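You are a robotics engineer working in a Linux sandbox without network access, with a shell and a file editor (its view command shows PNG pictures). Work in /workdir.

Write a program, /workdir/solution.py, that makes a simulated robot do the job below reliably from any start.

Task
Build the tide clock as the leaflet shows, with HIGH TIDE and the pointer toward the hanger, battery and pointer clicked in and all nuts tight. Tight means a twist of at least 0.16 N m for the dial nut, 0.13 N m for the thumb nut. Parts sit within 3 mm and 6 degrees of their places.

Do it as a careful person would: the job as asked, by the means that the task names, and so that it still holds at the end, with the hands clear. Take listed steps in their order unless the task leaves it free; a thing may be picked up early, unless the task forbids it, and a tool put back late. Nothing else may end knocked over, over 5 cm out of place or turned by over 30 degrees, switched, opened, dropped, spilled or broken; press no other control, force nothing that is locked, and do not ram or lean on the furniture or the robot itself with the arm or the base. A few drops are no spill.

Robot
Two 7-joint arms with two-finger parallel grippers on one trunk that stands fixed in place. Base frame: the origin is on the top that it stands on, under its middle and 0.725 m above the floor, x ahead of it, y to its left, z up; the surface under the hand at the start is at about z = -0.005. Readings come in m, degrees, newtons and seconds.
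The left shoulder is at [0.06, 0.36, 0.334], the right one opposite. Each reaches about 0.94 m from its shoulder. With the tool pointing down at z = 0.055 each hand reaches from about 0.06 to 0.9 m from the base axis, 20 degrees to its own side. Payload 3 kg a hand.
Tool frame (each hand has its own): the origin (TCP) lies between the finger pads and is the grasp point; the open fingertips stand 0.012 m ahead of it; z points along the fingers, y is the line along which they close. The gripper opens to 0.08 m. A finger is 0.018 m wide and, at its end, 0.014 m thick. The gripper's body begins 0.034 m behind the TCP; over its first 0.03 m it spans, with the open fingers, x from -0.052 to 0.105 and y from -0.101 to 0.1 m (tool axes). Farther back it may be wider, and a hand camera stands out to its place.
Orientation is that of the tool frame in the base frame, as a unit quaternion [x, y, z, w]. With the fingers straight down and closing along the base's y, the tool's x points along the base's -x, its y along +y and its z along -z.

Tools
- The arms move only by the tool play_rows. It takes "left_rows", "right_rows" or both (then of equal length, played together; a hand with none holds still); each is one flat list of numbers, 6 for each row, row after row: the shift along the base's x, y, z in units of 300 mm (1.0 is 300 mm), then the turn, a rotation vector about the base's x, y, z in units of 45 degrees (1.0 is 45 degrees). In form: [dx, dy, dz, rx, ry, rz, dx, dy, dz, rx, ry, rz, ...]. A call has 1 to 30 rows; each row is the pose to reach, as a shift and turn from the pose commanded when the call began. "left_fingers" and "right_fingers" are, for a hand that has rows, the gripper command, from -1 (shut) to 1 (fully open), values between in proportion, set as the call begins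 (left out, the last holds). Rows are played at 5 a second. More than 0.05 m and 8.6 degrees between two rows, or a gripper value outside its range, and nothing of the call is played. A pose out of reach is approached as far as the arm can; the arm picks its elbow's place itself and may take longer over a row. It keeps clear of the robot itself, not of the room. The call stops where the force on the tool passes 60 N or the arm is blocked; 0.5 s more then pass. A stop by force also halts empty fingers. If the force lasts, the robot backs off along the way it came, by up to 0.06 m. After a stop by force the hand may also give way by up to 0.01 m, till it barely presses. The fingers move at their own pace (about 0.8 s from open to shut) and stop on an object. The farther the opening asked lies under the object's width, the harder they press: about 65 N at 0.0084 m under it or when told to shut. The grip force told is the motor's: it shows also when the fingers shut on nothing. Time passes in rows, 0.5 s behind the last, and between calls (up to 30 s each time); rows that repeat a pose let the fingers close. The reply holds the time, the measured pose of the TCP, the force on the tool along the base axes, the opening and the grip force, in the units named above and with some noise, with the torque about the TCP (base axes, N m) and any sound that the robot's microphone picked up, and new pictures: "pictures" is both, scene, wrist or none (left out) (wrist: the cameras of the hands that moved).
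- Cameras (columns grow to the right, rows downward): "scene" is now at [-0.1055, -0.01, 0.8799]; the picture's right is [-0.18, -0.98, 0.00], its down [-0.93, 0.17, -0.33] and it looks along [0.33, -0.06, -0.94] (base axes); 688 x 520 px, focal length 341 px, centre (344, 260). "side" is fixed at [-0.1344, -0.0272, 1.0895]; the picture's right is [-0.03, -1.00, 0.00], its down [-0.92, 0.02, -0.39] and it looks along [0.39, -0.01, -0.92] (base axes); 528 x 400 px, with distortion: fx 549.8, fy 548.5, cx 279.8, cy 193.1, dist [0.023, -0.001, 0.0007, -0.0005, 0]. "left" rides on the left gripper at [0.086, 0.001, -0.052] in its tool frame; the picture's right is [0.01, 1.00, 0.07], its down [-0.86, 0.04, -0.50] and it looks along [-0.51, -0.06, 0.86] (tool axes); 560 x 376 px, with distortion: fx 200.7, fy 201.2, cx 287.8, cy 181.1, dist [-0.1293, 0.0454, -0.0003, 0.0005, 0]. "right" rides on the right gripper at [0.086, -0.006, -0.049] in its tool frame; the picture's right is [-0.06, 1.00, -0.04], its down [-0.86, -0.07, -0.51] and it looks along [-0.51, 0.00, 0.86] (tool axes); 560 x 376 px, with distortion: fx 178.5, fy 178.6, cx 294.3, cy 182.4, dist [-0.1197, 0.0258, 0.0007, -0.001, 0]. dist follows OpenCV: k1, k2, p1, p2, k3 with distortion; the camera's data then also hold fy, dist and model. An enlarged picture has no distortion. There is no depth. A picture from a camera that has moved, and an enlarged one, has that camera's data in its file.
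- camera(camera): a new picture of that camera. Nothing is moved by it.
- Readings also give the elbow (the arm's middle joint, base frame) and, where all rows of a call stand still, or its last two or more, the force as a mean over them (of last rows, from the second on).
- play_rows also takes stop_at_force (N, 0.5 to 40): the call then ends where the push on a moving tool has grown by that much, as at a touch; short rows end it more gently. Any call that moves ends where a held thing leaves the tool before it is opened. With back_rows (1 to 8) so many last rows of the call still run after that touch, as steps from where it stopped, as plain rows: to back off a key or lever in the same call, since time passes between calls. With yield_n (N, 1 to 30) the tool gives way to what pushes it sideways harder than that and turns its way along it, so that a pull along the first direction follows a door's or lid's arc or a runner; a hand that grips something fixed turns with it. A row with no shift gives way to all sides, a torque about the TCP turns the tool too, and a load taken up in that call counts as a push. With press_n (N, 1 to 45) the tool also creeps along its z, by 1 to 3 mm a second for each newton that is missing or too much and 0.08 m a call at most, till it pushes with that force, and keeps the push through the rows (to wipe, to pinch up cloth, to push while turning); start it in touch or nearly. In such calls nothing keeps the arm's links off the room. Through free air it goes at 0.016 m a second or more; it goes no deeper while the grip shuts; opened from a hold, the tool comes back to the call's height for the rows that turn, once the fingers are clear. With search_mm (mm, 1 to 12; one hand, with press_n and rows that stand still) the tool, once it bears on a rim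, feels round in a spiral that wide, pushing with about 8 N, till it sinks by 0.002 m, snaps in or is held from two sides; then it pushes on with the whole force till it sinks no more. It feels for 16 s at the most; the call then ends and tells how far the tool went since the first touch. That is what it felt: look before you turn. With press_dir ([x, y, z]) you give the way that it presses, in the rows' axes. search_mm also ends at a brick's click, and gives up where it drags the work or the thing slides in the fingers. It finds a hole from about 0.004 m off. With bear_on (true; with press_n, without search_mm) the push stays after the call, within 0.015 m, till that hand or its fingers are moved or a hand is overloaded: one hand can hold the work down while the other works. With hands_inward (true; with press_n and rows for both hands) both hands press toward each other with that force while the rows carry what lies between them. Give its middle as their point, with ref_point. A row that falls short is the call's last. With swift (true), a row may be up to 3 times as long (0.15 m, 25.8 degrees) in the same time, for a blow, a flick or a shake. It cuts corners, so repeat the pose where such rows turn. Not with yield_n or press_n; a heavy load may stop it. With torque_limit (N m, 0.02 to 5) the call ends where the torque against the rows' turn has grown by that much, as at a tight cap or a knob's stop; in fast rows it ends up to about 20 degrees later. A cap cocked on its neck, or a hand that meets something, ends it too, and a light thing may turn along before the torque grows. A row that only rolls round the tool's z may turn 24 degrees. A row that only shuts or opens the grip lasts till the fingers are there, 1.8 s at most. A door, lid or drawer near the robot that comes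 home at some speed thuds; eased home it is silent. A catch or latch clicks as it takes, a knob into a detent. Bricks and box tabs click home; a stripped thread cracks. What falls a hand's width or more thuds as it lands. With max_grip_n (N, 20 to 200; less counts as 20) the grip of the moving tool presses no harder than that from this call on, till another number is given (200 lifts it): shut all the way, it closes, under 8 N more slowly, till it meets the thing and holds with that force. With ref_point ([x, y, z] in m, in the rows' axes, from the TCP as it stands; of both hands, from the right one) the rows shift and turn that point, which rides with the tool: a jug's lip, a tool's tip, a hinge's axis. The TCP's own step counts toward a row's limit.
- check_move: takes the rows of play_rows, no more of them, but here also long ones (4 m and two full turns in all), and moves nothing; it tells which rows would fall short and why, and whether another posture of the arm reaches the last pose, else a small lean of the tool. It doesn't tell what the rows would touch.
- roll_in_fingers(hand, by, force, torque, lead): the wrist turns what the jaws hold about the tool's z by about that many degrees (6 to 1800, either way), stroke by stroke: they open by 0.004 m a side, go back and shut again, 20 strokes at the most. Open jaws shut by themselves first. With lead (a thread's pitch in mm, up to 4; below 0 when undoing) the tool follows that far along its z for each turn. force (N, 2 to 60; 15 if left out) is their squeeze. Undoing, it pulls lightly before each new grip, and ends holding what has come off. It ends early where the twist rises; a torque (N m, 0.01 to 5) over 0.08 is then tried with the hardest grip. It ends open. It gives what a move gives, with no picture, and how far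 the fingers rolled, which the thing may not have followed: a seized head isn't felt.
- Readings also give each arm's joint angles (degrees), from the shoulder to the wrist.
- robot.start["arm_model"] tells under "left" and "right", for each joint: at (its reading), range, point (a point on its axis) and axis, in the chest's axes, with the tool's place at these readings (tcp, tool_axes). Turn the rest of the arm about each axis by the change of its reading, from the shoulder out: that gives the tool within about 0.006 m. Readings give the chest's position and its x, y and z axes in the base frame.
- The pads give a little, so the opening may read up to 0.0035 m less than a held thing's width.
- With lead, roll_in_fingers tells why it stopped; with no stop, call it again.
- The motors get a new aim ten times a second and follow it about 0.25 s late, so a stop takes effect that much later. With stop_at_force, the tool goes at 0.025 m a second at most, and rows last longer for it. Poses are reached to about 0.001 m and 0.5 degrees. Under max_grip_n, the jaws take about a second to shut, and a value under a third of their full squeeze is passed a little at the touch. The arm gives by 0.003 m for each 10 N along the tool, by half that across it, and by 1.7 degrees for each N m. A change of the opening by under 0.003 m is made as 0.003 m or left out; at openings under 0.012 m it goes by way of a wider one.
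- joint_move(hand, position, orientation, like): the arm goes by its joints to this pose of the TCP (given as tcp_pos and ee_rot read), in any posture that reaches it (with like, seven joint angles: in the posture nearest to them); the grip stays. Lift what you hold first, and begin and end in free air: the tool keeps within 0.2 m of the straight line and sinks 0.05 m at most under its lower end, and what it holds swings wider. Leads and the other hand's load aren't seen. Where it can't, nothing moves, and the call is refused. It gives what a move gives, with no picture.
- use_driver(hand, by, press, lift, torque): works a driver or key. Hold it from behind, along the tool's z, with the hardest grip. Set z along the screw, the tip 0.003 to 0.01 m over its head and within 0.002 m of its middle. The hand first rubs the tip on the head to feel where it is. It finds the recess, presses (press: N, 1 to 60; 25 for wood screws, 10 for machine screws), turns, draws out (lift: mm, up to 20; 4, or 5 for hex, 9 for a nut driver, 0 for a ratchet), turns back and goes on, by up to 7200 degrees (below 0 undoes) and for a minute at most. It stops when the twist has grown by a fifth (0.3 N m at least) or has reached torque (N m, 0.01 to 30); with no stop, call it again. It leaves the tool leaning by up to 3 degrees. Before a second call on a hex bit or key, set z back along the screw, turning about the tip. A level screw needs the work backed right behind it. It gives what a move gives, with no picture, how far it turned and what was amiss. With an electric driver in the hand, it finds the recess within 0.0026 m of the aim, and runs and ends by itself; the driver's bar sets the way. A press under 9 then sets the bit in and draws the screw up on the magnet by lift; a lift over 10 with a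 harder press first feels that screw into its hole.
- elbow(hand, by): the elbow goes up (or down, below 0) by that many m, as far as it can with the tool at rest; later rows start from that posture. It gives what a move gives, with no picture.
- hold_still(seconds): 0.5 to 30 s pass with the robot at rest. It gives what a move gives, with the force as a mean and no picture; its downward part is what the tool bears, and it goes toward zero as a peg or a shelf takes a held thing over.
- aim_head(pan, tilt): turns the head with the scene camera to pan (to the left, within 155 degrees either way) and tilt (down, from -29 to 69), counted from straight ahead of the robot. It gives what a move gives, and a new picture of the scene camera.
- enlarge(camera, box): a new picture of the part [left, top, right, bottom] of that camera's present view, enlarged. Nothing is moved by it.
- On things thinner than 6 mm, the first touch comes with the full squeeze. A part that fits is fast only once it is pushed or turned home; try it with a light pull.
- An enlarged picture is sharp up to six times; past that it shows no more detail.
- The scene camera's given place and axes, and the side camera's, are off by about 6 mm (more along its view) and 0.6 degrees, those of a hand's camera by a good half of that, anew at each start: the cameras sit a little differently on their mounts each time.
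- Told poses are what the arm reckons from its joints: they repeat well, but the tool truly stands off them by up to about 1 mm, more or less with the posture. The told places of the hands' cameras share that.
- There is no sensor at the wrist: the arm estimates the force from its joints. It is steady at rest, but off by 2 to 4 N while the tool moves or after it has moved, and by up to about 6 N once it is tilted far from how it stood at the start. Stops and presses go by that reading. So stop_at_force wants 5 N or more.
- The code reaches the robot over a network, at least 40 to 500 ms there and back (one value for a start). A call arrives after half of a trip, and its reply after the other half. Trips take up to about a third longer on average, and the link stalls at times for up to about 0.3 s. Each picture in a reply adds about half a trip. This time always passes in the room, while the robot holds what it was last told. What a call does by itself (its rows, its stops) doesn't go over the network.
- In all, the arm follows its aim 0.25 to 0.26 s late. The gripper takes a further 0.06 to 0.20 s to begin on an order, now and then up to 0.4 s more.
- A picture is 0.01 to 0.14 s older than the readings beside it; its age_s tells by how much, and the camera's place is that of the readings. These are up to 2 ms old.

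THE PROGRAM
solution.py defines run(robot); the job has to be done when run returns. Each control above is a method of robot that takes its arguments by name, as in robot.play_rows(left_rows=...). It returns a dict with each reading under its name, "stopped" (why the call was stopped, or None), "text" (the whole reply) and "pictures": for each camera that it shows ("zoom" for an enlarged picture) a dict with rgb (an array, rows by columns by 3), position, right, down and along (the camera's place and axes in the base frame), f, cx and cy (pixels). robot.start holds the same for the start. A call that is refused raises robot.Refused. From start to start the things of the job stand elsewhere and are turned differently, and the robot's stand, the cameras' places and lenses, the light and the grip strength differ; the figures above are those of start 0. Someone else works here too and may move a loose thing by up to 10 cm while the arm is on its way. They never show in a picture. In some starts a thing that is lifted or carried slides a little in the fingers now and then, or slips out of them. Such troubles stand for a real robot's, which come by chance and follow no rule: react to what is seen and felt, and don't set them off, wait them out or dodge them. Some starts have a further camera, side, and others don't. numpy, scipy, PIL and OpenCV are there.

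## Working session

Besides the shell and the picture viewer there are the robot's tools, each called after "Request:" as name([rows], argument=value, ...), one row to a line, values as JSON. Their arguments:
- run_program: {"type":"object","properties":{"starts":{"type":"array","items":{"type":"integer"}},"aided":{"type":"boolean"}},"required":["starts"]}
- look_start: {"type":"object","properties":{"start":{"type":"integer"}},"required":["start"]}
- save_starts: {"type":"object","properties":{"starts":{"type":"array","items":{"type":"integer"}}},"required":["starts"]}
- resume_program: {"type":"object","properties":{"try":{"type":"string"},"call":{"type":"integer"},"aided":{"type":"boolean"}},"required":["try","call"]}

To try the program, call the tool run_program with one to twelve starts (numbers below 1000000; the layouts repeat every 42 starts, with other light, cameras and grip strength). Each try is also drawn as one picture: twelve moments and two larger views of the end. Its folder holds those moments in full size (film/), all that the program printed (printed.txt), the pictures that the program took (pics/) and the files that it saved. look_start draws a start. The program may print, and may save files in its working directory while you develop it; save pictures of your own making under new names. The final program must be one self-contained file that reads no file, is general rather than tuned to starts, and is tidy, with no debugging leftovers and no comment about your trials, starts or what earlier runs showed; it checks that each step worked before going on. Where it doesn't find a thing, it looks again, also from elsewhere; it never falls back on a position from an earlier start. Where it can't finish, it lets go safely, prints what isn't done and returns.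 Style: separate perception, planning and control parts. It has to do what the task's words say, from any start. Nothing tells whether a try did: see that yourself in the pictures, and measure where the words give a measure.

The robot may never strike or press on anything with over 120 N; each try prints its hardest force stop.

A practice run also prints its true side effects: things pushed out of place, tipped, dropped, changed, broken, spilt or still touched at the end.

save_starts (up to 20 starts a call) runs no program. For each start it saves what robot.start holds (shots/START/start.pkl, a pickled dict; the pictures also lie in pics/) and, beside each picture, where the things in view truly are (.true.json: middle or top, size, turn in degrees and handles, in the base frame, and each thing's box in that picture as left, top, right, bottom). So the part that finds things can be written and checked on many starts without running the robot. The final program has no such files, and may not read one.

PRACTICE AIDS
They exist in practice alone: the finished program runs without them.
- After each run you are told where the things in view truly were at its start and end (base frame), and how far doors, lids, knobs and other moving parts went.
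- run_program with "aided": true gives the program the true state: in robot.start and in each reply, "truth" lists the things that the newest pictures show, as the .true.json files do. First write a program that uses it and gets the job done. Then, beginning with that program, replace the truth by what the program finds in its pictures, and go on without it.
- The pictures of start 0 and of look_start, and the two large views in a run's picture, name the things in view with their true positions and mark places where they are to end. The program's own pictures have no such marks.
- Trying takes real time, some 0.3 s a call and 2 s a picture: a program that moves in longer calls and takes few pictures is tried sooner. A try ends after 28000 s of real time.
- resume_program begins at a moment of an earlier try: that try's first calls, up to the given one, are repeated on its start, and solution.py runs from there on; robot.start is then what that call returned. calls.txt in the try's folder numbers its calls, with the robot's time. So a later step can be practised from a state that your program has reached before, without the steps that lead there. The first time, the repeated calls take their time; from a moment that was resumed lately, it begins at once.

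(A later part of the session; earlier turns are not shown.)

```bash
cd /workdir && ./lg 048_start109 370 440 all | cut -c1-200 | head -130
```

```text
370  451   . play_ l 1 [286.7 39.5 47.3] F [-0.8 -1.0 -1.1] Tz 0.0 w24.6 
371  452   . play_ l 3 [286.4 40.2 109.7] F [-0.2 -0.7 -0.3] Tz -0.01 w24.6 
371  452 >> study  case   real770
372  452   . check left ok
373  454   . play_ l 4 [250.9 4.4 203.4] F [-0.9 -0.2 0.1] Tz 0.08 w24.6 
374  454   . enlarge left
374  454   find_again True case [286.5 39.6 -5.8] yaw65.6 sc0.74 ERR[-0.6 -1.1 0.2] y0.6
375  454   . enlarge left
375  454   track_clock case [286.5 39.6 -5.7] yaw65.6 d [-0.0 0.0 0.1] sc0.67 n486 ERR[-0.6 -1.1 0.3] y0.6
375  454   track_clock case [286.7 39.8 -6.1] yaw65.5 d [0.2 0.2 -0.3] sc0.85 n187 ERR[-0.4 -0.9 -0.1] y0.5
376  454   . enlarge left
376  454   inspect dial nut [286.7 39.9 32.4] yaw65.5 d [-0.3 0.0 0.1] sc0.57 n90 ERR[-0.3 -1.1 0.4]
376  454 >> fit_part pointer  real775
376  454 >> choose pointer pointer  real775
377  454   . check left ok
378  457   . joint l 0 [315.1 62.7 268.9] F [-2.4 1.4 1.6] Tz -0.03 w24.6 
379  459   . joint l 0 [374.1 156.7 356.0] F [-1.6 -0.9 -1.0] Tz 0.04 w24.6 
380  461   . joint l 0 [402.1 258.7 443.4] F [-1.2 0.4 -1.6] Tz 0.08 w24.6 
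381  462   . joint l 0 [400.2 360.3 530.2] F [-0.4 0.1 -0.2] Tz 0.05 w24.6 
382  462   . check right ok
383  462   . check right ok
383  462 >> study  pointer    real781
384  462   . check right ok
385  466   . play_ r 15 [450.1 35.3 258.2] F [-0.2 -0.6 -0.3] Tz 0.12 w22.7 
386  469   . play_ r 10 [264.8 293.2 94.7] F [-1.2 0.9 0.3] Tz 0.19 w22.7 
387  469   . enlarge right
387  469   find_again True pointer [251.3 249.8 -5.8] yaw168.4 sc0.81 ERR[-0.1 0.2 0.2] y-0.6
388  469   . check right ok
389  469   . check right ok
389  469   move right clock [0 0 4] 90 pitch 0.0 cost0.26
389  469 >> take  pointer   real789
390  469   . check right ok
391  472   . play_ r 3 [251.8 249.1 89.0] F [-0.5 0.2 0.3] Tz -0.01 w22.7 
392  475   . play_ r 3 [251.2 249.8 26.3] F [-0.6 -1.4 -0.2] Tz -0.04 w22.7 
393  475   . enlarge right
393  475   triangulate pointer [251.1 248.8 -5.6] yaw168.5 d [-0.2 -1.0 0.2] sc0.71 n256 ERR[-0.3 -0.8 0.4] y-0.5
393  475   triangulate pointer [251.2 248.8 -5.6] yaw168.5 d [0.1 0.0 0.0] sc0.80 n115 ERR[-0.2 -0.8 0.4] y-0.5
394  476   . play_ r 1 [251.2 248.4 26.3] F [-0.5 -0.9 -0.4] Tz -0.01 w22.7 
395  478   . play_ r 7 [251.7 249.0 15.1] F [1.2 1.6 0.1] Tz 0.03 w22.7 stopped in row 7 (right hand): FORCE
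396  479   . play_ r 1 [251.7 249.1 15.1] F [2.2 -0.1 4.2] Tz 0.01 w22.7 
396  479 PRINT Setback: the fingers met something above the pointer
396  479 >> free_hands  real797
397  480   . play_ r 1 [251.7 249.0 15.1] F [1.3 1.2 0.4] Tz 0.02 w22.7 
398  481   . play_ r 1 [251.7 249.0 15.1] F [1.5 1.1 -1.0] Tz 0.05 w19.5 
399  482   . play_ r 4 [251.4 248.1 109.1] F [0.1 1.2 -1.5] Tz 0.01 w19.5 
399  482 >> survey  real801
400  482   . check right ok
401  484   . play_ r 5 [378.5 112.8 204.7] F [-0.9 1.7 -1.3] Tz 0.02 w19.5 
402  486   . joint r 0 [397.6 83.4 223.7] F [0.1 1.0 -1.1] Tz 0.07 w19.5 
403  488   . joint r 0 [447.8 -40.3 300.5] F [-1.5 -0.6 -0.9] Tz 0.1 w19.5 
404  489   . joint r 0 [462.2 -161.4 376.6] F [-0.8 -1.0 -1.0] Tz -0.01 w19.5 
405  490   . joint r 0 [443.7 -270.0 453.6] F [0.0 0.5 -0.6] Tz -0.07 w19.5 
406  492   . joint r 0 [400.2 -360.1 529.8] F [-0.9 0.7 -0.4] Tz 0.01 w19.5 
407  492   . enlarge scene
408  492   . enlarge scene
409  492   . enlarge scene
410  492   . enlarge scene
411  492   . enlarge scene
412  492   . enlarge scene
413  492   . enlarge scene
414  492   . enlarge scene
414  492   seen case [285.8 40.0 -5.8] yaw65.7 sc0.71 ERR[-1.3 -0.6 0.2] y0.7
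414  492   seen ring [443.4 -218.5 -5.8] yaw106.2 sc0.87 ERR[1.4 2.5 0.2] y0.2
414  492   seen pointer [249.4 247.6 -5.8] yaw169.1 sc0.85 ERR[-2.0 -2.0 0.2] y0.1
414  492   seen thumb nut [272.7 -342.1 -5.8] yaw0.0 sc0.92 ERR[2.7 0.9 0.2]
414  492   seen thumb nut [363.9 -397.1 -5.8] yaw0.0 sc0.88 ERR[2.9 1.9 0.2]
414  492 >> fit_part pointer  real824
414  492 >> choose pointer pointer  real824
415  492   . check right ok
416  492   . check right ok
416  492 >> study  pointer    real828
417  492   . check right ok
418  505   . play_ r 15 [419.1 -92.5 316.0] F [-2.2 -0.2 0.2] Tz 0.0 w22.7 
419  508   . play_ r 15 [219.3 172.5 103.1] F [-0.5 0.6 -1.7] Tz 0.06 w22.7 
420  509   . play_ r 2 [198.7 185.4 89.6] F [-0.1 0.0 0.2] Tz 0.05 w22.7 
421  509   . enlarge right
421  509   find_again True pointer [251.2 249.1 -5.8] yaw168.6 sc0.81 ERR[-0.3 -0.5 0.2] y-0.4
422  509   . check right ok
423  513   . play_ r 5 [289.2 289.4 89.3] F [-1.6 -1.0 -0.9] Tz 0.09 w22.7 
424  515   . play_ r 2 [288.8 289.1 47.3] F [-0.7 0.2 -0.7] Tz 0.15 w22.7 
425  515   . enlarge right
425  515   tell_lie pointer [251.1 249.2 -5.5] yaw168.7 tilt2.0 d [-0.1 -0.1 -0.0] sc0.71 n228 ERR[-0.3 -0.4 0.5] y-0.3
426  515   . check right ok
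427  515   . check right ok
427  515   move right clock [0 0 4] 270 pitch 0.0 cost0.64
427  515 >> take  pointer   real852
428  515   . check right ok
429  522   . play_ r 6 [251.2 249.1 89.5] F [-0.5 0.3 -2.2] Tz -0.06 w22.7 
430  526   . play_ r 3 [250.8 249.4 26.2] F [-0.4 0.2 -0.2] Tz 0.17 w22.7 
431  526   . enlarge right
431  526   triangulate pointer [251.1 249.2 -5.8] yaw168.6 d [-0.0 -0.2 -0.0] sc0.66 n257 ERR[-0.3 -0.4 0.2] y-0.4
431  526   triangulate pointer [251.1 249.2 -5.8] yaw168.6 d [-0.0 0.1 0.0] sc0.73 n115 ERR[-0.3 -0.4 0.2] y-0.4
432  527   . play_ r 1 [250.9 249.3 26.4] F [-0.3 0.1 -0.1] Tz 0.17 w22.7 
433  529   . play_ r 7 [251.3 249.4 15.3] F [-0.2 0.1 0.1] Tz -0.06 w22.7 stopped in row 7 (right hand): FORCE
434  530   . play_ r 1 [251.3 249.4 15.3] F [-0.9 -1.8 4.3] Tz -0.09 w22.4 
434  530 PRINT Setback: the fingers met something above the pointer
434  530 >> free_hands  real860
435  531   . play_ r 1 [251.3 249.3 15.3] F [-0.1 0.2 0.2] Tz -0.06 w22.7 
436  532   . play_ r 1 [251.3 249.3 15.3] F [-0.2 0.8 0.0] Tz -0.06 w19.5 
437  533   . play_ r 4 [251.5 249.3 108.8] F [-0.6 -1.3 -1.6] Tz 0.05 w19.5 
437  533 >> survey  real863
438  533   . check right ok
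439  536   . play_ r 9 [391.5 94.0 217.1] F [-2.0 1.4 -1.2] Tz 0.13 w19.5 
440  537   . joint r 0 [412.2 55.4 241.2] F [-0.4 -0.1 -0.9] Tz 0.04 w19.5 
```

```bash
cd /workdir && cat dev/sh.py; Q=1 W=260 ./lf 048_start109 389 397; grep " move " runs/048_start109/log.txt; ls runs/048_start109 | head -20; ls runs/048_start109/film
```

```text
import sys; sys.path.insert(0,'/workdir/dev')
from st import *
def pic(r,n):
    f=glob.glob(f'/workdir/runs/{r}/ov_{n:03d}_*.jpg')
    return np.array(Image.open(f[0])) if f else loadpic(pics(r)[n][1])['rgb']
A=[a.split(':') for a in sys.argv[1:]]
sheet([pic(r,int(n)) for r,n in A],cols=3,cell=(480,330),labels=sys.argv[1:])
389  469   . check right ok
389  469   move right clock [0 0 4] 90 pitch 0.0 cost0.26
389  469 >> take  pointer   real789
390  469   . check right ok
391  472   . r 3 [251.8 249.1 89.0] F [-0.5 0.2 0.3] Tz -0.01 w22.7 q [48, 38, 26, 106, -24, 41, 10] 
392  475   . r 3 [251.2 249.8 26.3] F [-0.6 -1.4 -0.2] Tz -0.04 w22.7 q [51, 46, 23, 104, -28, 36, 11] 
393  475   triangulate pointer [251.1 248.8 -5.6] yaw168.5 d [-0.2 -1.0 0.2] sc0.71 n256 ERR[-0.3 -0.8 0.4] y-0.5
393  475   triangulate pointer [251.2 248.8 -5.6] yaw168.5 d [0.1 0.0 0.0] sc0.80 n115 ERR[-0.2 -0.8 0.4] y-0.5
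394  476   . r 1 [251.2 248.4 26.3] F [-0.5 -0.9 -0.4] Tz -0.01 w22.7 q [50, 46, 23, 104, -28, 36, 11] 
395  478   . r 7 [251.7 249.0 15.1] F [1.2 1.6 0.1] Tz 0.03 w22.7 q [51, 47, 22, 103, -28, 35, 12] stopped in row 7 (right hand): FORCE
396  479   . r 1 [251.7 249.1 15.1] F [2.2 -0.1 4.2] Tz 0.01 w22.7 q [51, 47, 22, 103, -28, 35, 12] 
396  479 PRINT Setback: the fingers met something above the pointer
396  479 >> free_hands  real797
397  480   . r 1 [251.7 249.0 15.1] F [1.3 1.2 0.4] Tz 0.02 w22.7 q [51, 47, 22, 103, -28, 36, 12] 
 42   68   move right clock [ 0  0 28] 150 pitch 0.0 cost0.00
106  166   move left clock [-18.8   0.    4. ] 0 pitch 0.0 cost1.02
162  228   move left clock [ 0.  61.5  5. ] 0 pitch 0.0 cost0.54
196  265   move left clock [0.  0.  2.5] 60 pitch 0.0 cost0.00
389  469   move right clock [0 0 4] 90 pitch 0.0 cost0.26
427  515   move right clock [0 0 4] 270 pitch 0.0 cost0.64
466  570   move right clock [0 0 4] 90 pitch 0.0 cost0.26
504  618   move right clock [0 0 4] 270 pitch 0.0 cost0.63
543  670   move right clock [0 0 4] 90 pitch 0.0 cost0.26
581  718   move right clock [0 0 4] 270 pitch 0.0 cost0.63
620  770   move right clock [0 0 4] 90 pitch 0.0 cost0.26
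656  815   move right clock [0 0 4] 270 pitch 0.0 cost0.64
calls.txt
film
film.png
log.txt
ov
ov_018_calibrate.jpg
ov_018_find_again.jpg
ov_021_calibrate.jpg
ov_021_find_again.jpg
ov_024_calibrate.jpg
ov_024_find_again.jpg
ov_027_calibrate.jpg
ov_027_find_again.jpg
ov_035_calibrate.jpg
ov_040_find_again.jpg
ov_040_triangulate.jpg
ov_046_triangulate.jpg
ov_053_track_clock.jpg
ov_054_line_up.jpg
ov_056_line_up.jpg
00_0s.png
01_47s.png
02_75s.png
03_112s.png
04_166s.png
05_206s.png
06_286s.png
07_355s.png
08_492s.png
09_677s.png
10_756s.png
11_851s.png
```

View /workdir/runs/048_start109/film.png

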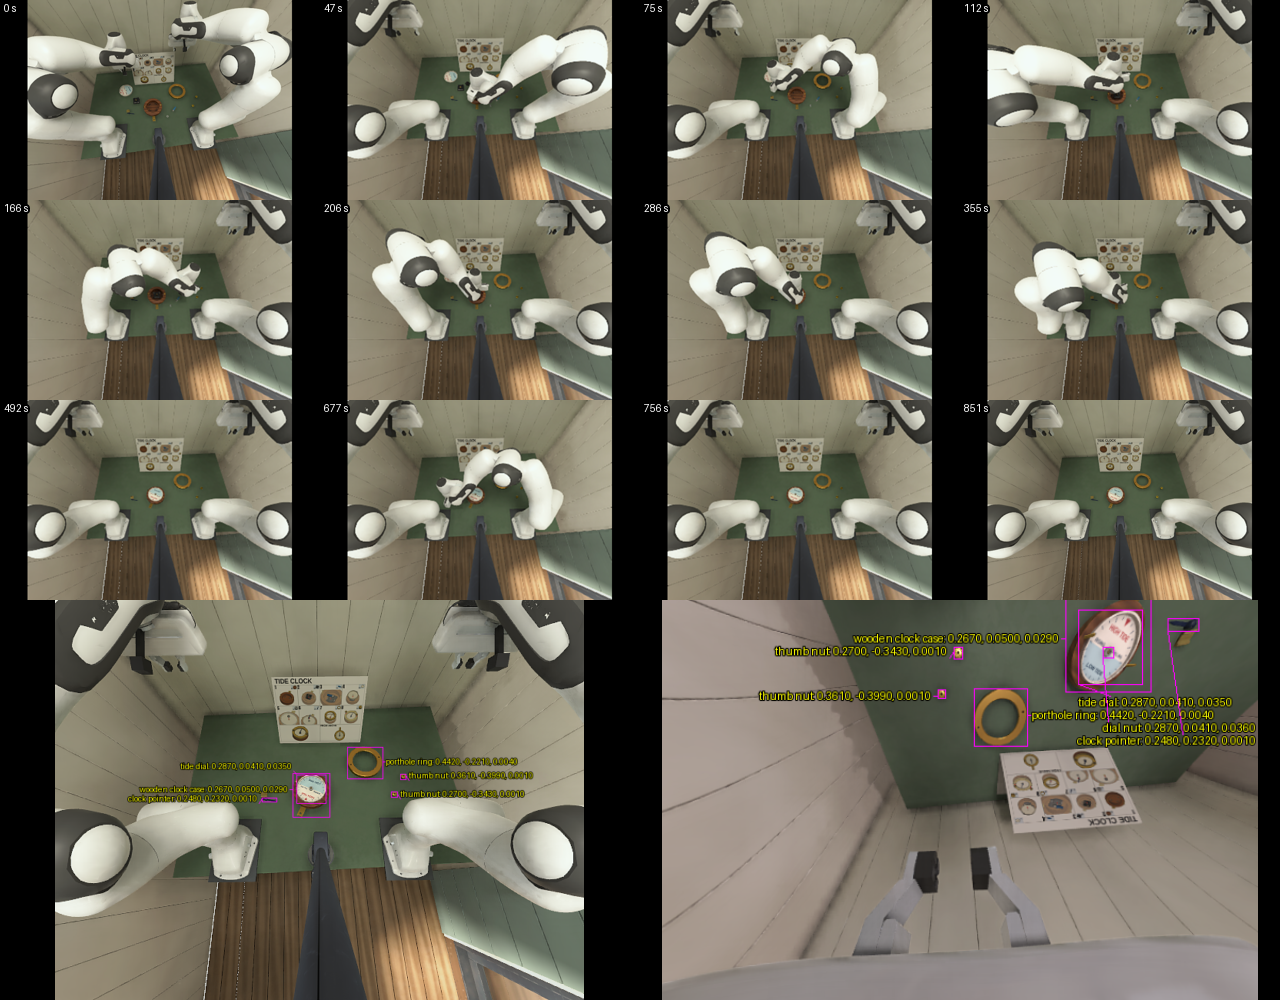

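```bash
cd /workdir && python dev/sh.py 048_start109:387 048_start109:393 048_start109:421 048_start109:425 048_start109:431 048_start109:412; grep -n "rest" runs/048_start109/log.txt | head; grep -n "REST" src/*.py
```

```text
src/c_models.py:299:REST_FLOOR = 6.0
src/c_models.py:306:               + [Grip((17 * a, 0, 4), 14, yaw, cost=0.4) for a in SIDES for yaw in (0, 180)], (0, REST_FLOOR))
src/c_models.py:307:POINTER = Kind("pointer", draw_pointer(), 360, grips_across(90, 4, 12.5), grips_all_round(4, 12.5), (0, REST_FLOOR),
src/c_models.py:311:REST = Kind("rest", draw_rest(), 180)
src/c_models.py:313:KINDS = (RING, DIAL, MOVEMENT, BATTERY, POINTER, THUMB_NUT, DIAL_NUT, REST)
src/g_room.py:145:        return [thing.body for thing in self.things if thing is not but and thing.kind is not REST]
src/g_room.py:226:            cradles = handled and thing.kind is REST and flat_distance(thing.body.pose.p, handled.body.pose.p) < 0.022
src/m_look.py:35:        wanted = 1 if kind is REST else sum(seat.kind is kind and seat not in self.room.fitted for seat in SEATS)
```

View /tmp/m1.png

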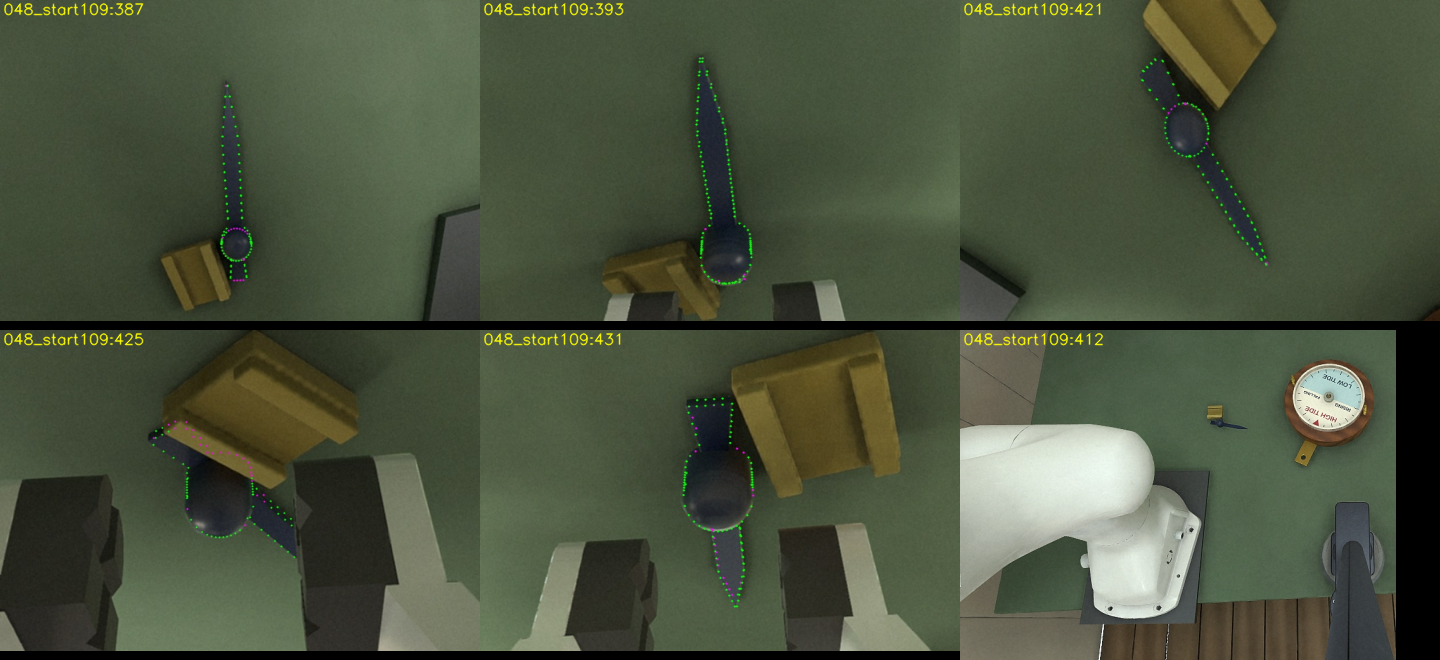

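```bash
cd /workdir && sed -n 100,263p src/g_room.py; sed -n 215,334p src/c_models.py; grep -n "def draw_rest" -A12 src/c_models.py; grep -n "def draw_pointer" -A16 src/c_models.py
```

```text
@dataclass
class Bulk:
    """What moves with a hand: its fingers at an opening, and a held body, placed in the tool frame."""
    opening: float
    load: Body = None

    @cached_property
    def fingers(self):
        return finger_skin(round(self.opening / MM))

    @cached_property
    def points(self):
        return np.vstack([self.fingers, self.load.edges]) if self.load else self.fingers


class Room:
    """What is known to stand where."""

    def __init__(self, table):
        self.table = table
        self.walls = Body(draw_walls(table.depth / MM, table.width / MM), table.pose)
        self.size = 1.0
        self.leaflet = None
        self.clock = None
        self.loose = []
        self.fitted = {}

    @property
    def level(self):
        return self.table.pose.p[2]

    @property
    def things(self):
        return [*filter(None, [self.clock]), *self.loose]

    @property
    def fixtures(self):
        return [TRUNK, *filter(None, [self.leaflet])]

    @property
    def obstacles(self):
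        return [PLATES, *self.fixtures, *(thing.body for thing in self.things)]

    def screens(self, but=None):
        """The things that may hide another one; the rest does not, as things lie in it."""
        return [thing.body for thing in self.things if thing is not but and thing.kind is not REST]

    def supposing(self, thing, body):
        """The room as it would be with a loose thing lying as another body, or with None, without it."""
        room = copy(self)
        room.loose = [other for other in self.loose if other is not thing] + ([Thing(thing.kind, body)] if body else [])
        return room

    def height(self, drawn):
        """The height in the room of a height in the case's drawing."""
        return self.level + drawn * self.size * MM

    def correct(self, offset, size):
        """Shifts and scales all that is known, once a hand has measured the case more exactly."""
        self.size = size
        self.table.pose = self.table.pose.shifted(offset)
        self.walls, self.leaflet = self.walls.shifted(offset), self.leaflet.shifted(offset)
        for thing in self.things:
            thing.body = Body(thing.body.shape, thing.body.pose.shifted(offset), size)

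    def seated(self, seat):
        """The body of a part where it sits, or where it is to sit."""
        play = self.fitted[SEATS[0]][0] * (1, 1, 0) if seat.on_shaft else 0
        place, yaw = self.fitted.get(seat, (vec(*seat.place) + play, seat.lead))
        clock = self.clock.body
        return Body(seat.kind.shape, Pose.upright(clock.to_room(place), clock.pose.yaw + yaw), self.size)

    def is_seated(self, seat, body):
        """Whether a body has found its way into a seat."""
        wanted = self.seated(seat).pose
        askew = seat.kind.symmetry and abs(wrap(body.pose.yaw - wanted.yaw, seat.kind.symmetry)) > 18
        return (flat_distance(body.pose.p, wanted.p) < 2.5 * MM and body.pose.p[2] < self.height(seat.inside)
                and body.pose.tilt < 4 and not askew)

    def gap(self, seat):
        """How far a part in the clock still stands above its seat."""
        return (self.fitted[seat][0][2] - seat.place[2]) * self.size * MM

    def set_gap(self, seat, gap):
        self.build_in(seat, self.seated(seat).shifted(UP * (gap - self.gap(seat))))

    def skew(self, seat):
        """How far a part in the clock is turned from the way that it was meant to point."""
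        return self.fitted[seat][1] - seat.lead

    def clock_without(self, left_out=None):
        """The case with the parts in it as one body."""
        shape = draw_case(("brass", 52)) if any(seat.kind is RING for seat in self.fitted) else draw_case()
        for seat, (place, yaw) in self.fitted.items():
            if seat is not left_out:
                shape.join(seat.kind.shape, place, yaw)
        return Body(shape, self.clock.body.pose, self.size)

    def build_in(self, seat, body):
        """Notes that a part sits in the clock as this body, or with None that it does not."""
        self.fitted.pop(seat, None)
        if body:
            yaw = wrap(body.pose.yaw - self.clock.body.pose.yaw, seat.kind.symmetry) if seat.kind.symmetry else 0.0
            place = self.clock.body.to_drawing(body.pose.p)
            place[:2] = seat.place[:2] + np.clip(place - seat.place, -PLAY, PLAY)[:2]
            self.fitted[seat] = (place, yaw)
        self.clock.body = self.clock_without()
        self.clock.kind = replace(CASE, shape=self.clock.body.shape)

    def clearance(self, hand, poses, bulk, handled=None):
        """The least gap between the arm and the room at any of some tool poses; the fingers may touch one thing."""
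        tips = np.vstack([pose.apply(bulk.points) for pose in poses])
        palm = np.vstack([pose.apply(PALM_SKIN) for pose in poses])
        whole = np.vstack([tips, palm])
        centres, radii = map(np.concatenate, zip(*(Posture(hand, pose).links() for pose in poses)))
        if palm[:, 2].min() < self.level + 2.5 * MM:
            return 0.0
        gaps = [POST.distance(whole).min() / 2 + 0.0035, (POST.distance(centres, 0.15) - radii).min() / 2 + 0.015]
        for side, body in COLUMNS.items():
            gaps.append(body.distance(whole).min() / 2)
            if side != hand:
                gaps.append((body.distance(centres, 0.15) - radii).min() / 2 + 0.004)
        for body in filter(None, (self.walls, self.leaflet)):
            gaps += [body.distance(whole).min() - 0.014, (body.distance(centres, 0.15) - radii).min()]
        fingers = Body(draw_fingers(round(bulk.opening / MM)), min(poses, key=lambda pose: pose.p[2]))
        for thing in self.things:
            cradles = handled and thing.kind is REST and flat_distance(thing.body.pose.p, handled.body.pose.p) < 0.022
            if thing is handled or cradles:
                gaps.append(thing.body.distance(palm).min())
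            else:
                gaps += [thing.body.distance(whole).min(), fingers.distance(thing.body.edges).min()]
        return min(gaps)

    def travel_height(self, pose, bulk):
        """The TCP height at which the hand and its load pass over everything that lies on the table."""
        hanging = pose.p[2] - pose.apply(np.vstack([bulk.points, PALM_SKIN]))[:, 2].min()
        return self.height(CASE.shape.height) + 0.014 + hanging

    def routes(self, hand, start, end, bulk):
        """Ways from one pose to another that keep clear of the room, the shorter ones first."""
        a, b = Posture(hand, start).polar(), Posture(hand, end).polar()
        lowest = max(self.travel_height(start, bulk), self.travel_height(end, bulk))
        ends = [pose.at_height(max(pose.p[2], lowest)) for pose in (start, end)]
        needed = min(0.012, self.clearance(hand, ends, bulk)) - 0.002
        for extra in (0.0, 0.07, 0.15, 0.25):
            up, down = a.copy(), b.copy()
            up[2], down[2] = max(a[2], lowest + extra), max(b[2], lowest + extra)
            front = Posture(hand, Pose(vec(0.3, SHOULDERS[hand][1] / 6, 0), start.R)).polar()
            detours = [[], [np.r_[up[:2], down[2:]]], [np.r_[down[:2], up[2:]]],
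                       [np.r_[down[0], up[1], down[2:]]], [np.r_[up[0], down[1], up[2:]]],
                       [np.r_[front[:2], up[2:]], np.r_[front[:2], down[2:]]]]
            for detour in detours:
                rows = sweep(hand, [a, up, *detour, down, b]) or [end]
                if self.clearance(hand, [*ends, *(row for row in rows if row.p[2] > lowest - 1e-5)], bulk) >= needed:
                    yield rows

    def parking_places(self, hand):
        """Poses high over an arm's own side of the table, the ones furthest out of the way first."""
        inward = -np.sign(SHOULDERS[hand][1])
        places = [from_polar(hand, (radius, swing, 0.53, swing + 180, 0, 0))
                  for swing in inward * np.arange(0, 70, 10) for radius in (0.34, 0.40, 0.46)]
        return sorted(places, key=lambda place: -min(self.clearance(hand, [place], Bulk(0.08)), 0.02))




def grips_all_round(tips, width):
    return [Grip((0, 0, tips), width, yaw) for yaw in range(0, 360, 15)]


def grips_on_wall(radius, tips, width):
    """Grips across a round wall; those far from the studs are best."""
    return [Grip((*(radius * heading(angle))[:2], tips), width, angle + 90 * a, 0.6 * abs(heading(angle)[0]))
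            for angle in range(0, 360, 15) for a in SIDES]


@dataclass(eq=False)
class Kind:
    """A kind of thing. It looks the same after a turn by symmetry (0 if it is round), and lies at one of the heights.

    The grips are fit for putting it into the clock, the spare grips only for moving it about the table.
    The tipped kinds are the other ways in which it may come to lie after a fall.
    """
    name: str
    shape: Shape
    symmetry: float
    grips: list = field(default_factory=list)
    spare_grips: list = field(default_factory=list)
    heights: tuple = (0,)
    tipped: list = field(default_factory=list)


def grips_across(yaw, tips, width, **options):
    return [Grip((0, 0, tips), width, yaw + half_turn, **options) for half_turn in (0, 180)]


def grip_to_right(side, foot, width):
    """The grip that stands up a part which lies on its side, with its foot at x = -side * foot."""
    return Grip((side * (17.3 - foot), 0, 1.5), width, 90 - 90 * side, pitch=-10, righting=60)


def nut_kind(name, drawing, tips, width):
    radius, _, height, *_ = drawing
    grips = [grip_to_right(side, height / 2 + 2, width) for side in SIDES] + grips_across(90, 4, height, cost=2.0)
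    for pitch, righting in ((0, 50), (20, -45), (42, -60)):
        grips += grips_across(0, radius - 4.5, width, cost=0.5, pitch=pitch, righting=righting)
    tipped = Kind(name, draw_tipped_nut(*drawing), 180, spare_grips=grips)
    return Kind(name, draw_nut(*drawing), 0, grips_all_round(tips, width), tipped=[tipped])


def tipped_pointers():
    plain, over_the_tip = grips_across(90, 3, 12.5, cost=3.0), Grip((0, 0, 3.5), 12.5, 90, pitch=48, righting=-90)
    return [*(Kind("pointer", draw_tipped_pointer(side), 360, [], [grip_to_right(side, 6.9, 12.5), *plain]) for side in SIDES),
            *(Kind("pointer", draw_upturned_pointer(roll), 360, [], [over_the_tip, *plain]) for roll in (135, 180, 225))]


@dataclass(eq=False)
class Thing:
    """One thing of a kind, where it was last seen, how sure that sighting was, and whether it lies on other things."""
    kind: Kind
    body: Body
    score: float = 1.0
    perched: bool = False

    @property
    def lie(self):
        """The kind that tells how the thing looks and is held, the way it lies now."""
        return next((kind for kind in self.kind.tipped if kind.shape is self.body.shape), self.kind)


@dataclass(eq=False)
class Seat:
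    """Where a part belongs, in the case's drawing.

    On its way down its foot may first meet something at the height entry. Below the height inside it has found
    its way in, and it comes to rest at about landing, from where it is pressed or screwed home.
    A part on the shaft follows the movement's play in the case. It is put in turned by lead, if a nut will drag it back.
    """
    name: str
    kind: Kind
    place: tuple
    entry: float
    inside: float
    landing: float
    on_shaft: bool = False
    lead: float = 0.0


REST_FLOOR = 6.0
CASE = Kind("case", draw_case(), 360)
RING = Kind("ring", draw_ring(), 180, grips_on_wall(67.5, 4.5, 25.5))
DIAL = Kind("dial", draw_dial(), 360, grips_on_wall(61.5, 5, 4))
MOVEMENT = Kind("movement", draw_movement(), 360, grips_all_round(28, 8))
BATTERY = Kind("battery", draw_battery(), 360, [Grip((18.8 * a, 0, 4), 14, yaw, slack=4) for a in SIDES for yaw in (0, 180)],
               [Grip((0, 0, 4), 50 if yaw % 180 else 14, yaw) for yaw in range(0, 360, 90)]
               + [Grip((17 * a, 0, 4), 14, yaw, cost=0.4) for a in SIDES for yaw in (0, 180)], (0, REST_FLOOR))
POINTER = Kind("pointer", draw_pointer(), 360, grips_across(90, 4, 12.5), grips_all_round(4, 12.5), (0, REST_FLOOR),
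               tipped_pointers())
THUMB_NUT = nut_kind("thumb nut", (10.3, 9.8, 13, 3.25, "brass"), 6, 20)
DIAL_NUT = nut_kind("dial nut", (9.2, 8.45, 8.5, 4.28, "steel"), 2.5, 17.5)
REST = Kind("rest", draw_rest(), 180)
NUTS = (DIAL_NUT, THUMB_NUT)
KINDS = (RING, DIAL, MOVEMENT, BATTERY, POINTER, THUMB_NUT, DIAL_NUT, REST)

SEATS = (
    Seat("movement", MOVEMENT, (0, 0, 6), 10.7, 8.7, 6.5),
    Seat("battery", BATTERY, (0, -21, 17.4), 27, 25, 22, on_shaft=True),
    Seat("dial", DIAL, (0, 0, 33), 54, 38, 33, on_shaft=True, lead=1.5),
    Seat("dial nut", DIAL_NUT, (0, 0, 36), 54, 47, 41.5, on_shaft=True),
    Seat("pointer", POINTER, (0, 0, 46.2), 54, 51, 47, on_shaft=True),
    Seat("ring", RING, (0, 0, 34), 66, 39, 34),
    Seat("first thumb nut", THUMB_NUT, (STUD_X, 0, 53), 66, 64.5, 58.5),
    Seat("second thumb nut", THUMB_NUT, (-STUD_X, 0, 53), 66, 64.5, 58.5),
)
RIM_HEIGHT, PLAY = 33.0, 1.2
LEAFLET = draw_leaflet()
TABLE_SIZE = (0.83, 1.25)
NOMINAL_LEVEL = -0.005
PALM = draw_palm()
POST, TRUNK, PLATES = (Body(draw(), ORIGIN) for draw in (draw_post, draw_trunk, draw_plates))
SHOULDERS = {"left": vec(0.06, 0.36, 0.334), "right": vec(0.06, -0.36, 0.334)}
COLUMNS = {hand: Body(draw_column(), Pose(SHOULDERS[hand]).at_height(0)) for hand in HANDS}


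124:def draw_rest():
125-    """The little cradle in which the battery or the pointer may lie, along x."""
126-    shape = Shape().box((-14, -15, 0), (14, 15, 6))
127-    for a in SIDES:
128-        shape.box((-14, a * 6.7, 6), (14, a * 12, 9))
129-        shape.line((a * 14, -14, 6), (a * 14, 14, 6), 10).line((a * 14, -14, 0.3), (a * 14, 14, 0.3), 10)
130-        for y, z in ((15, 0.3), (15, 6), (12, 9), (6.7, 9)):
131-            shape.line((-13, a * y, z), (13, a * y, z), 10)
132-    return (shape.paint("warm", around(10, 8)).paint("table", around(27, 4, 16))
133-            .paint("warm", lattice((-12, 0, 12), (-10, 10), 9)).paint("table", lattice((-10, 0, 10), (-20, 20), 4)))
134-
135-
136-def draw_leaflet():
90:def draw_pointer():
91-    shape = draw_blade(ORIGIN).circle(6.5, 0.2, 24).tube(0, 6.2, 0, 8).tube(0, 5, 0, 10.5).tube(0, 2, 0, 12.7)
92-    return shape.box((-2.7, -17.7, 0.2), (2.7, 36, 1.5)).box((-0.3, 36, 0.2), (0.3, 50, 1.5))
93-
94-
95-def draw_tipped_pointer(side):
96-    """The pointer as it lies on its tip and the side of its hub, with its cap toward +x or -x."""
97-    shape = draw_blade(Pose(vec(-6.9 * side, 0, 6.3), turn((-6.5, 0, 0)) @ turn((0, 90 * side, 0))))
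98-    shape.hoop(6.5, (-6.7 * side, 0, 6.3), 24).barrel(6.5, -6.7 * side, 3 * side, 6.3)
99-    return shape.box((-6.7 * side, -17.7, 3), (-5.4 * side, 36, 5))
100-
101-
102-def draw_upturned_pointer(roll):
103-    """The pointer as it lies on its tip and its cap, rolled about its length by an angle."""
104-    R = turn((-6.5 + 6.5 * math.cos(math.radians(roll)), 0, 0)) @ turn((0, roll, 0))
105-    lie = Pose(6.2 * UP - 6.9 * R[:, 2], R)
106-    shape = draw_blade(lie).tube(0, 3.5, 0, 7)
```

```bash
cd /workdir && cat src/h_plan.py; sed -n 80,110p dev/hooks.py
```

```text
# ======================================================================================
# Planning: looks, grips and strokes
# ======================================================================================

FETCH_PITCHES = (0, 20, 35, 48, 51, 54, 57, -10, -21, -30)
SLACK_TO_TAKE = 9 * MM


def tool_pose(body, grip):
    """The tool's pose for a grip; a pitched hand holds with the lower corners of its pads."""
    R = pointing_down(grip.yaw, grip.pitch)
    pad = vec(-5.5 * np.sign(grip.pitch), 0, 9) * MM
    above_tips = (3 * abs(R[2, 2]) + 3.5 * abs(R[2, 0])) * MM
    return body.pose @ Pose(vec(*grip.spot) * body.size * MM + UP * above_tips - R @ pad, R)


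def pitched(room, body, grip, pitch):
    """A grip with the hand pitched, taken a little higher if the gripper's body would otherwise meet the table."""
    grip = replace(grip, pitch=pitch)
    short = room.level + 2.7 * MM - tool_pose(body, grip).apply(PALM_SKIN)[:, 2].min()
    return replace(grip, spot=(*grip.spot[:2], grip.spot[2] + round(float(np.clip(short / (body.size * MM), 0, 3)), 1)))


def column(room, pose, bulk):
    """Poses from one near the table straight up to the height of travel."""
    top = max(room.travel_height(pose, bulk) - pose.p[2], 0.0)
    return [pose.raised(height) for height in (0, min(top, 0.012), min(top, 0.03), top)]


def effort(room, hand, poses, bulk, handled=None, roomy=0.006):
    """How awkward some tool poses are for an arm: 0 if easy and roomy, endless if they cannot be had."""
    postures = [Posture(hand, pose) for pose in poses]
    if not all(posture.possible for posture in postures):
        return math.inf
    gap = room.clearance(hand, poses, bulk, handled)
    return max(posture.strain for posture in postures) + 2 * max(0.0, 1 - gap / roomy) if gap > 0 else math.inf


@dataclass
class Move:
    """A thing is to be taken with a grip to a goal, which is in the clock or else on the table."""
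    hand: str
    grip: Grip
    thing: Thing
    goal: Body
    into_clock: bool
    cost: float

    @property
    def key(self):
        return self.hand, self.grip, self.into_clock

    @property
    def width(self):
        return self.grip.width * self.goal.size * MM

    @property
    def taking(self):
        return tool_pose(self.thing.body, self.grip)

    @property
    def laden(self):
        return Bulk(self.width, self.thing.body.at(self.taking.inverse() @ self.thing.body.pose))

    def fills(self, opening):
        """Whether fingers that shut to an opening have the thing between them."""
        return max(self.width - 4.5 * MM, 1 * MM) < opening < self.width + 2.5 * MM


def grip_effort(room, hand, body, grip, slack, handled, roomy):
    """How awkward it is to come straight down to a grip; for that the fingers must close along a nearly level line."""
    pose, bulk = tool_pose(body, grip), Bulk(grip.width * body.size * MM + slack)
    slope = abs(pose.R[2, 1])
    return 8 * slope + effort(room, hand, column(room, pose, bulk), bulk, handled, roomy) if slope < 0.2 else math.inf


def moves_into_clock(room, thing, seat):
    """Ways to put a thing straight into its seat."""
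    goal = room.seated(seat).at_height(room.height(seat.landing))
    goals = [goal.swung(angle) for angle in range(0, 360, thing.kind.symmetry or 15)]
    body, known, moves = thing.body, {}, []
    cramp = {hand: fastening_effort(room, hand, seat) for hand in HANDS}
    for hand, grip in itertools.product(HANDS, thing.lie.grips):
        taking = grip.cost + cramp[hand] + grip_effort(room, hand, body, grip, SLACK_TO_TAKE, thing, 0.008)
        if taking == math.inf:
            continue
        options, twist = [], Posture(hand, tool_pose(body, grip)).twist
        for target in goals:
            pose = tool_pose(target, grip)
            key = (hand, *pose.p.round(3), round(pose.yaw))
            if key not in known:
                known[key] = grip_effort(room, hand, target, grip, grip.slack * MM, thing, 0.004), Posture(hand, pose).twist
            leaving, end_twist = known[key]
            options.append(Move(hand, grip, thing, target, True, taking + leaving + abs(end_twist - twist) / 900))
        moves.append(min(options, key=lambda move: move.cost))
    return [move for move in moves if move.cost < math.inf]


def free_places(room, hand, thing):
    """Places on the table with room for a thing and the fingers round it, the best for an arm first."""
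    places = room.table.places(0.02)
    places = places[room.table.covers(places, thing.body.radius + 0.03) & (places[:, 0] > 0.14)]
    bodies = room.supposing(thing, None).obstacles
    gaps = np.min([body.distance(places + UP * 0.002, 0.3) for body in bodies], axis=0) - thing.body.radius
    stretch = {side: np.abs(np.linalg.norm((places - SHOULDERS[side])[:, :2], axis=1) - 0.5) for side in HANDS}
    merit = np.minimum(gaps, 0.05) - np.maximum(stretch[hand] - 0.14, 0) - 0.05 * sum(stretch.values())
    merit[gaps < 0.008] = -np.inf
    while merit.max() > -np.inf:
        best = places[merit.argmax()]
        merit[np.linalg.norm(places - best, axis=1) < 0.06] = -np.inf
        yield best


def resting_places(room, hand, thing, grip):
    """Bodies as which a thing held with a grip can be set on the table, the best first."""
    awkward = []
    for place in itertools.islice(free_places(room, hand, thing), 12):
        easy = bearing(place - SHOULDERS[hand]) + 180 - grip.yaw
        for angle in (0, 40, -40, 80, -80, 120, -120, 180):
            body = thing.body.at(Pose.upright(place, easy + angle))
            if grip.righting:
                body = body.swung(grip.righting, axis=tool_pose(body, grip).R[:, 1])
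                body = body.shifted(UP * (room.level - body.edges[:, 2].min()))
            cost = grip_effort(room, hand, body, grip, SLACK_TO_TAKE, thing, 0.012)
            if cost < 1.0:
                yield body
            elif cost < 2.5:
                awkward.append(body)
    yield from awkward


def settled(room, kind, body, grip):
    """The body of a thing once it has been let go on the table."""
    shape = kind.shape if grip.righting else body.shape
    return Body(shape, Pose.upright(body.pose.p, body.pose.yaw).at_height(room.level), body.size)


def holds(room, thing):
    """The cost, the hand and the grip of each way to lift a thing off the table, the easiest first."""
    found = []
    for hand, plain in itertools.product(HANDS, thing.lie.spare_grips or thing.lie.grips):
        for grip in [plain] if plain.righting else [pitched(room, thing.body, plain, pitch) for pitch in FETCH_PITCHES]:
            cost = grip.cost + abs(grip.pitch) / 40 + grip_effort(room, hand, thing.body, grip, SLACK_TO_TAKE, thing, 0.008)
            if cost < math.inf:
                found.append((cost, hand, grip))
    return sorted(found, key=lambda hold: hold[0])


def moves_to_table(room, thing, serves):
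    """Ways to set a thing on its feet, or down at some place that serves a purpose, as judged on the room it leaves."""
    for cost, hand, grip in holds(room, thing):
        for body in itertools.islice(resting_places(room, hand, thing, grip), 12):
            if grip.righting or serves(room.supposing(thing, settled(room, thing.kind, body, grip))):
                yield Move(hand, grip, thing, body, False, cost)
                break


def moves_to_fetch(room, thing, seat):
    """Ways to fetch a thing out of an awkward place to one where it can be taken to its seat, or be stood up."""
    def serves(after):
        moved = after.loose[-1]
        if moved.lie is moved.kind:
            return moves_into_clock(after, moved, seat)
        return any(grip.righting and cost < 2.5 for cost, _, grip in holds(after, moved))

    return moves_to_table(room, thing, serves)


def moves_to_make_room(room, thing, seat):
    """Ways to take aside another loose thing that keeps the hands from this one."""
    def serves(after):
        return moves_into_clock(after, thing, seat) or any(moves_to_fetch(after, thing, seat))

    for other in room.loose:
        if other is not thing and other.body.distance(thing.body.edges, 0.2).min() < 0.15 and serves(room.supposing(other, None)):
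            yield from moves_to_table(room, other, serves)


def viewpoints(room, hand, camera, body, like, bulk, distance, slant):
    """Tool poses from which a hand's camera sees a whole body, best at a slant from above and turned like a given one."""
    centre = (body.edges.min(axis=0) + body.edges.max(axis=0)) / 2
    radius = np.linalg.norm(body.edges - centre, axis=1).max() + 0.012
    distance = distance or max(0.14, 1.8 * radius)
    spare = max(0.0, camera.half_angle - math.degrees(math.atan2(radius, distance)))
    wanted, options = Posture(hand, like), []
    for angle, pitch, further in itertools.product(range(-180, 180, 30), (0, 20, 35, 48, -20), (1.0, 1.4)):
        R = pointing_down(wanted.yaw + angle, pitch)
        for aside in {float(np.clip(30 - pitch - slant, -spare, spare)), 0.0}:
            sight = R @ turn((0, aside, 0)) @ camera.mount.R[:, 2]
            eye = centre - sight * distance * further
            pose = Pose(eye - R @ camera.mount.p, R)
            posture = Posture(hand, pose)
            cost = (abs(math.degrees(math.acos(-sight[2])) - slant) / 40 + abs(posture.twist - wanted.twist) / 120
                    + 2 * (further - 1) + np.linalg.norm(posture.lean - wanted.lean) / 25 + posture.strain)
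            line = np.linspace(centre + UP * 0.01, eye, 16)
            if posture.possible and all(fixture.distance(line).min() > 0 for fixture in room.fixtures):
                options.append((cost, pose))
    for _, pose in sorted(options, key=lambda option: option[0]):
        if pose.p[2] > room.level + 0.04 and room.clearance(hand, column(room, pose, bulk), bulk) > 0.012:
            yield pose


def poses_to_press(room, hand, point, yaws):
    """Tool poses that put the shut fingertips on a point of the clock, the best first."""
    poses = [Pose(point + UP * FINGERTIP, pointing_down(yaw)) for yaw in yaws]
    costs = [effort(room, hand, column(room, pose, Bulk(0)), Bulk(0), room.clock) + k / 50 for k, pose in enumerate(poses)]
    return [poses[k] for k in np.argsort(costs) if costs[k] < math.inf]


def stroke_range(room, hand, point, opening):
    """The widest run of tool yaws, as its lowest and highest, through which a hand can roll about a point."""
    middle = bearing(point - SHOULDERS[hand]) + MIDDLE_TWIST[hand]
    yaws = middle + np.arange(-150, 151, 7.5)

    def clear(yaw):
        pose = Pose(point, pointing_down(yaw))
        return Posture(hand, pose).possible and room.clearance(hand, [pose], Bulk(opening), room.clock) > 0.002

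    runs = [list(run) for free, run in itertools.groupby(yaws, clear) if free]
    run = max(runs, key=len, default=[middle])
    return run[0], run[-1]


def fastening_effort(room, hand, seat):
    """How awkward it is for a hand to fasten a part: a folded arm feels forces badly, and a nut wants long strokes."""
    grip = seat.kind.grips[0]
    pose = tool_pose(room.seated(seat), grip)
    folded = min(max(0.0, 0.29 - Posture(hand, pose).stretch) / 0.025, 2.5)
    if seat.kind not in NUTS:
        return folded / 2
    low, high = stroke_range(room, hand, pose.p, grip.width * room.size * MM + SLACK_TO_TAKE)
    return folded + max(0.0, 150 - (high - low)) / 30 if high - low >= 60 else math.inf


                    th=a[2]; L(' ',name,r,show(th.body),'sc%.2f'%th.score,err(th.body,a[3].n)); save(name,[x for x in F if x[0].body is th.body] or F[-1:])
                if name=='gather':
                    for th in a[0].room.things: L('  seen',show(th.body),'sc%.2f'%th.score,err(th.body))
                if name=='calibrate':
                    L('  calib',a[1].hand,f3(a[1].camera.error[:3]),np.round(a[1].camera.error[3:],2),'size%.4f level%.1f'%(a[0].room.size,a[0].room.level*1e3),['%.2f'%x[0].score() for x in F[-8:]],err(a[0].room.clock.body)); save(name,[x for x in F if len(x[1])>2][-1:])
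                if name=='choose' and r: m=r[0]; L('  move',m.hand,'clock' if m.into_clock else 'table',np.round(m.grip.spot,1),m.grip.yaw,'pitch',m.grip.pitch,'cost%.2f'%m.cost)
                if name in('gauge_nut','watch_turning','tighten','push_home'): L('  =',name,r if r is None or isinstance(r,(bool,np.bool_)) else '%.2f'%(r*(1e3 if name=='gauge_nut' else 1)))
                if name=='run_down': L('  = run_stroke',r,'gap %.2f'%(a[0].room.gap(a[0].seat)*1e3))
                if name=='lower_into' and a[1].load: L('  landed at %.2f'%a[0].room.clock.body.to_drawing(a[1].carried.pose.p)[2],'off',f3(a[1].carried.pose.p-a[0].room.seated(a[2]).pose.p))
                if name=='fit_part': del fits[:]
        if isinstance(owner,dict): owner[name]=w
        else: setattr(owner,name,w)
    proxy=Proxy()
    def consts():
        C={'robot':proxy}
        for k,o in G.items():
            if isinstance(o,type) and o.__module__==G['Pose'].__module__: C[k]=o
        for k in (G['CASE'],*G['KINDS']): C['kind '+k.name]=k; C['shape '+k.name]=k.shape
        for k in G['KINDS']:
            for i,l in enumerate(k.tipped): C['lie%d '%i+k.name]=l.shape
        for s in G['SEATS']: C['seat '+s.name]=s
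        return C
    def restore(path):
        C=consts()
        class U(pickle.Unpickler):
            def persistent_load(s,k): return C[k]
        N[0]=int(path.split('_')[-1][:-4]); return U(open(path,'rb')).load()
    G['restore']=restore
    for n in('track_clock','line_up','inspect','watch_turning','gauge_nut','tell_lie'): hook(G['Lookout'],n,'fits')
    hook(G,'triangulate','fits')
    for n in('find_again','gather'): hook(G['Lookout'],n,'')
```

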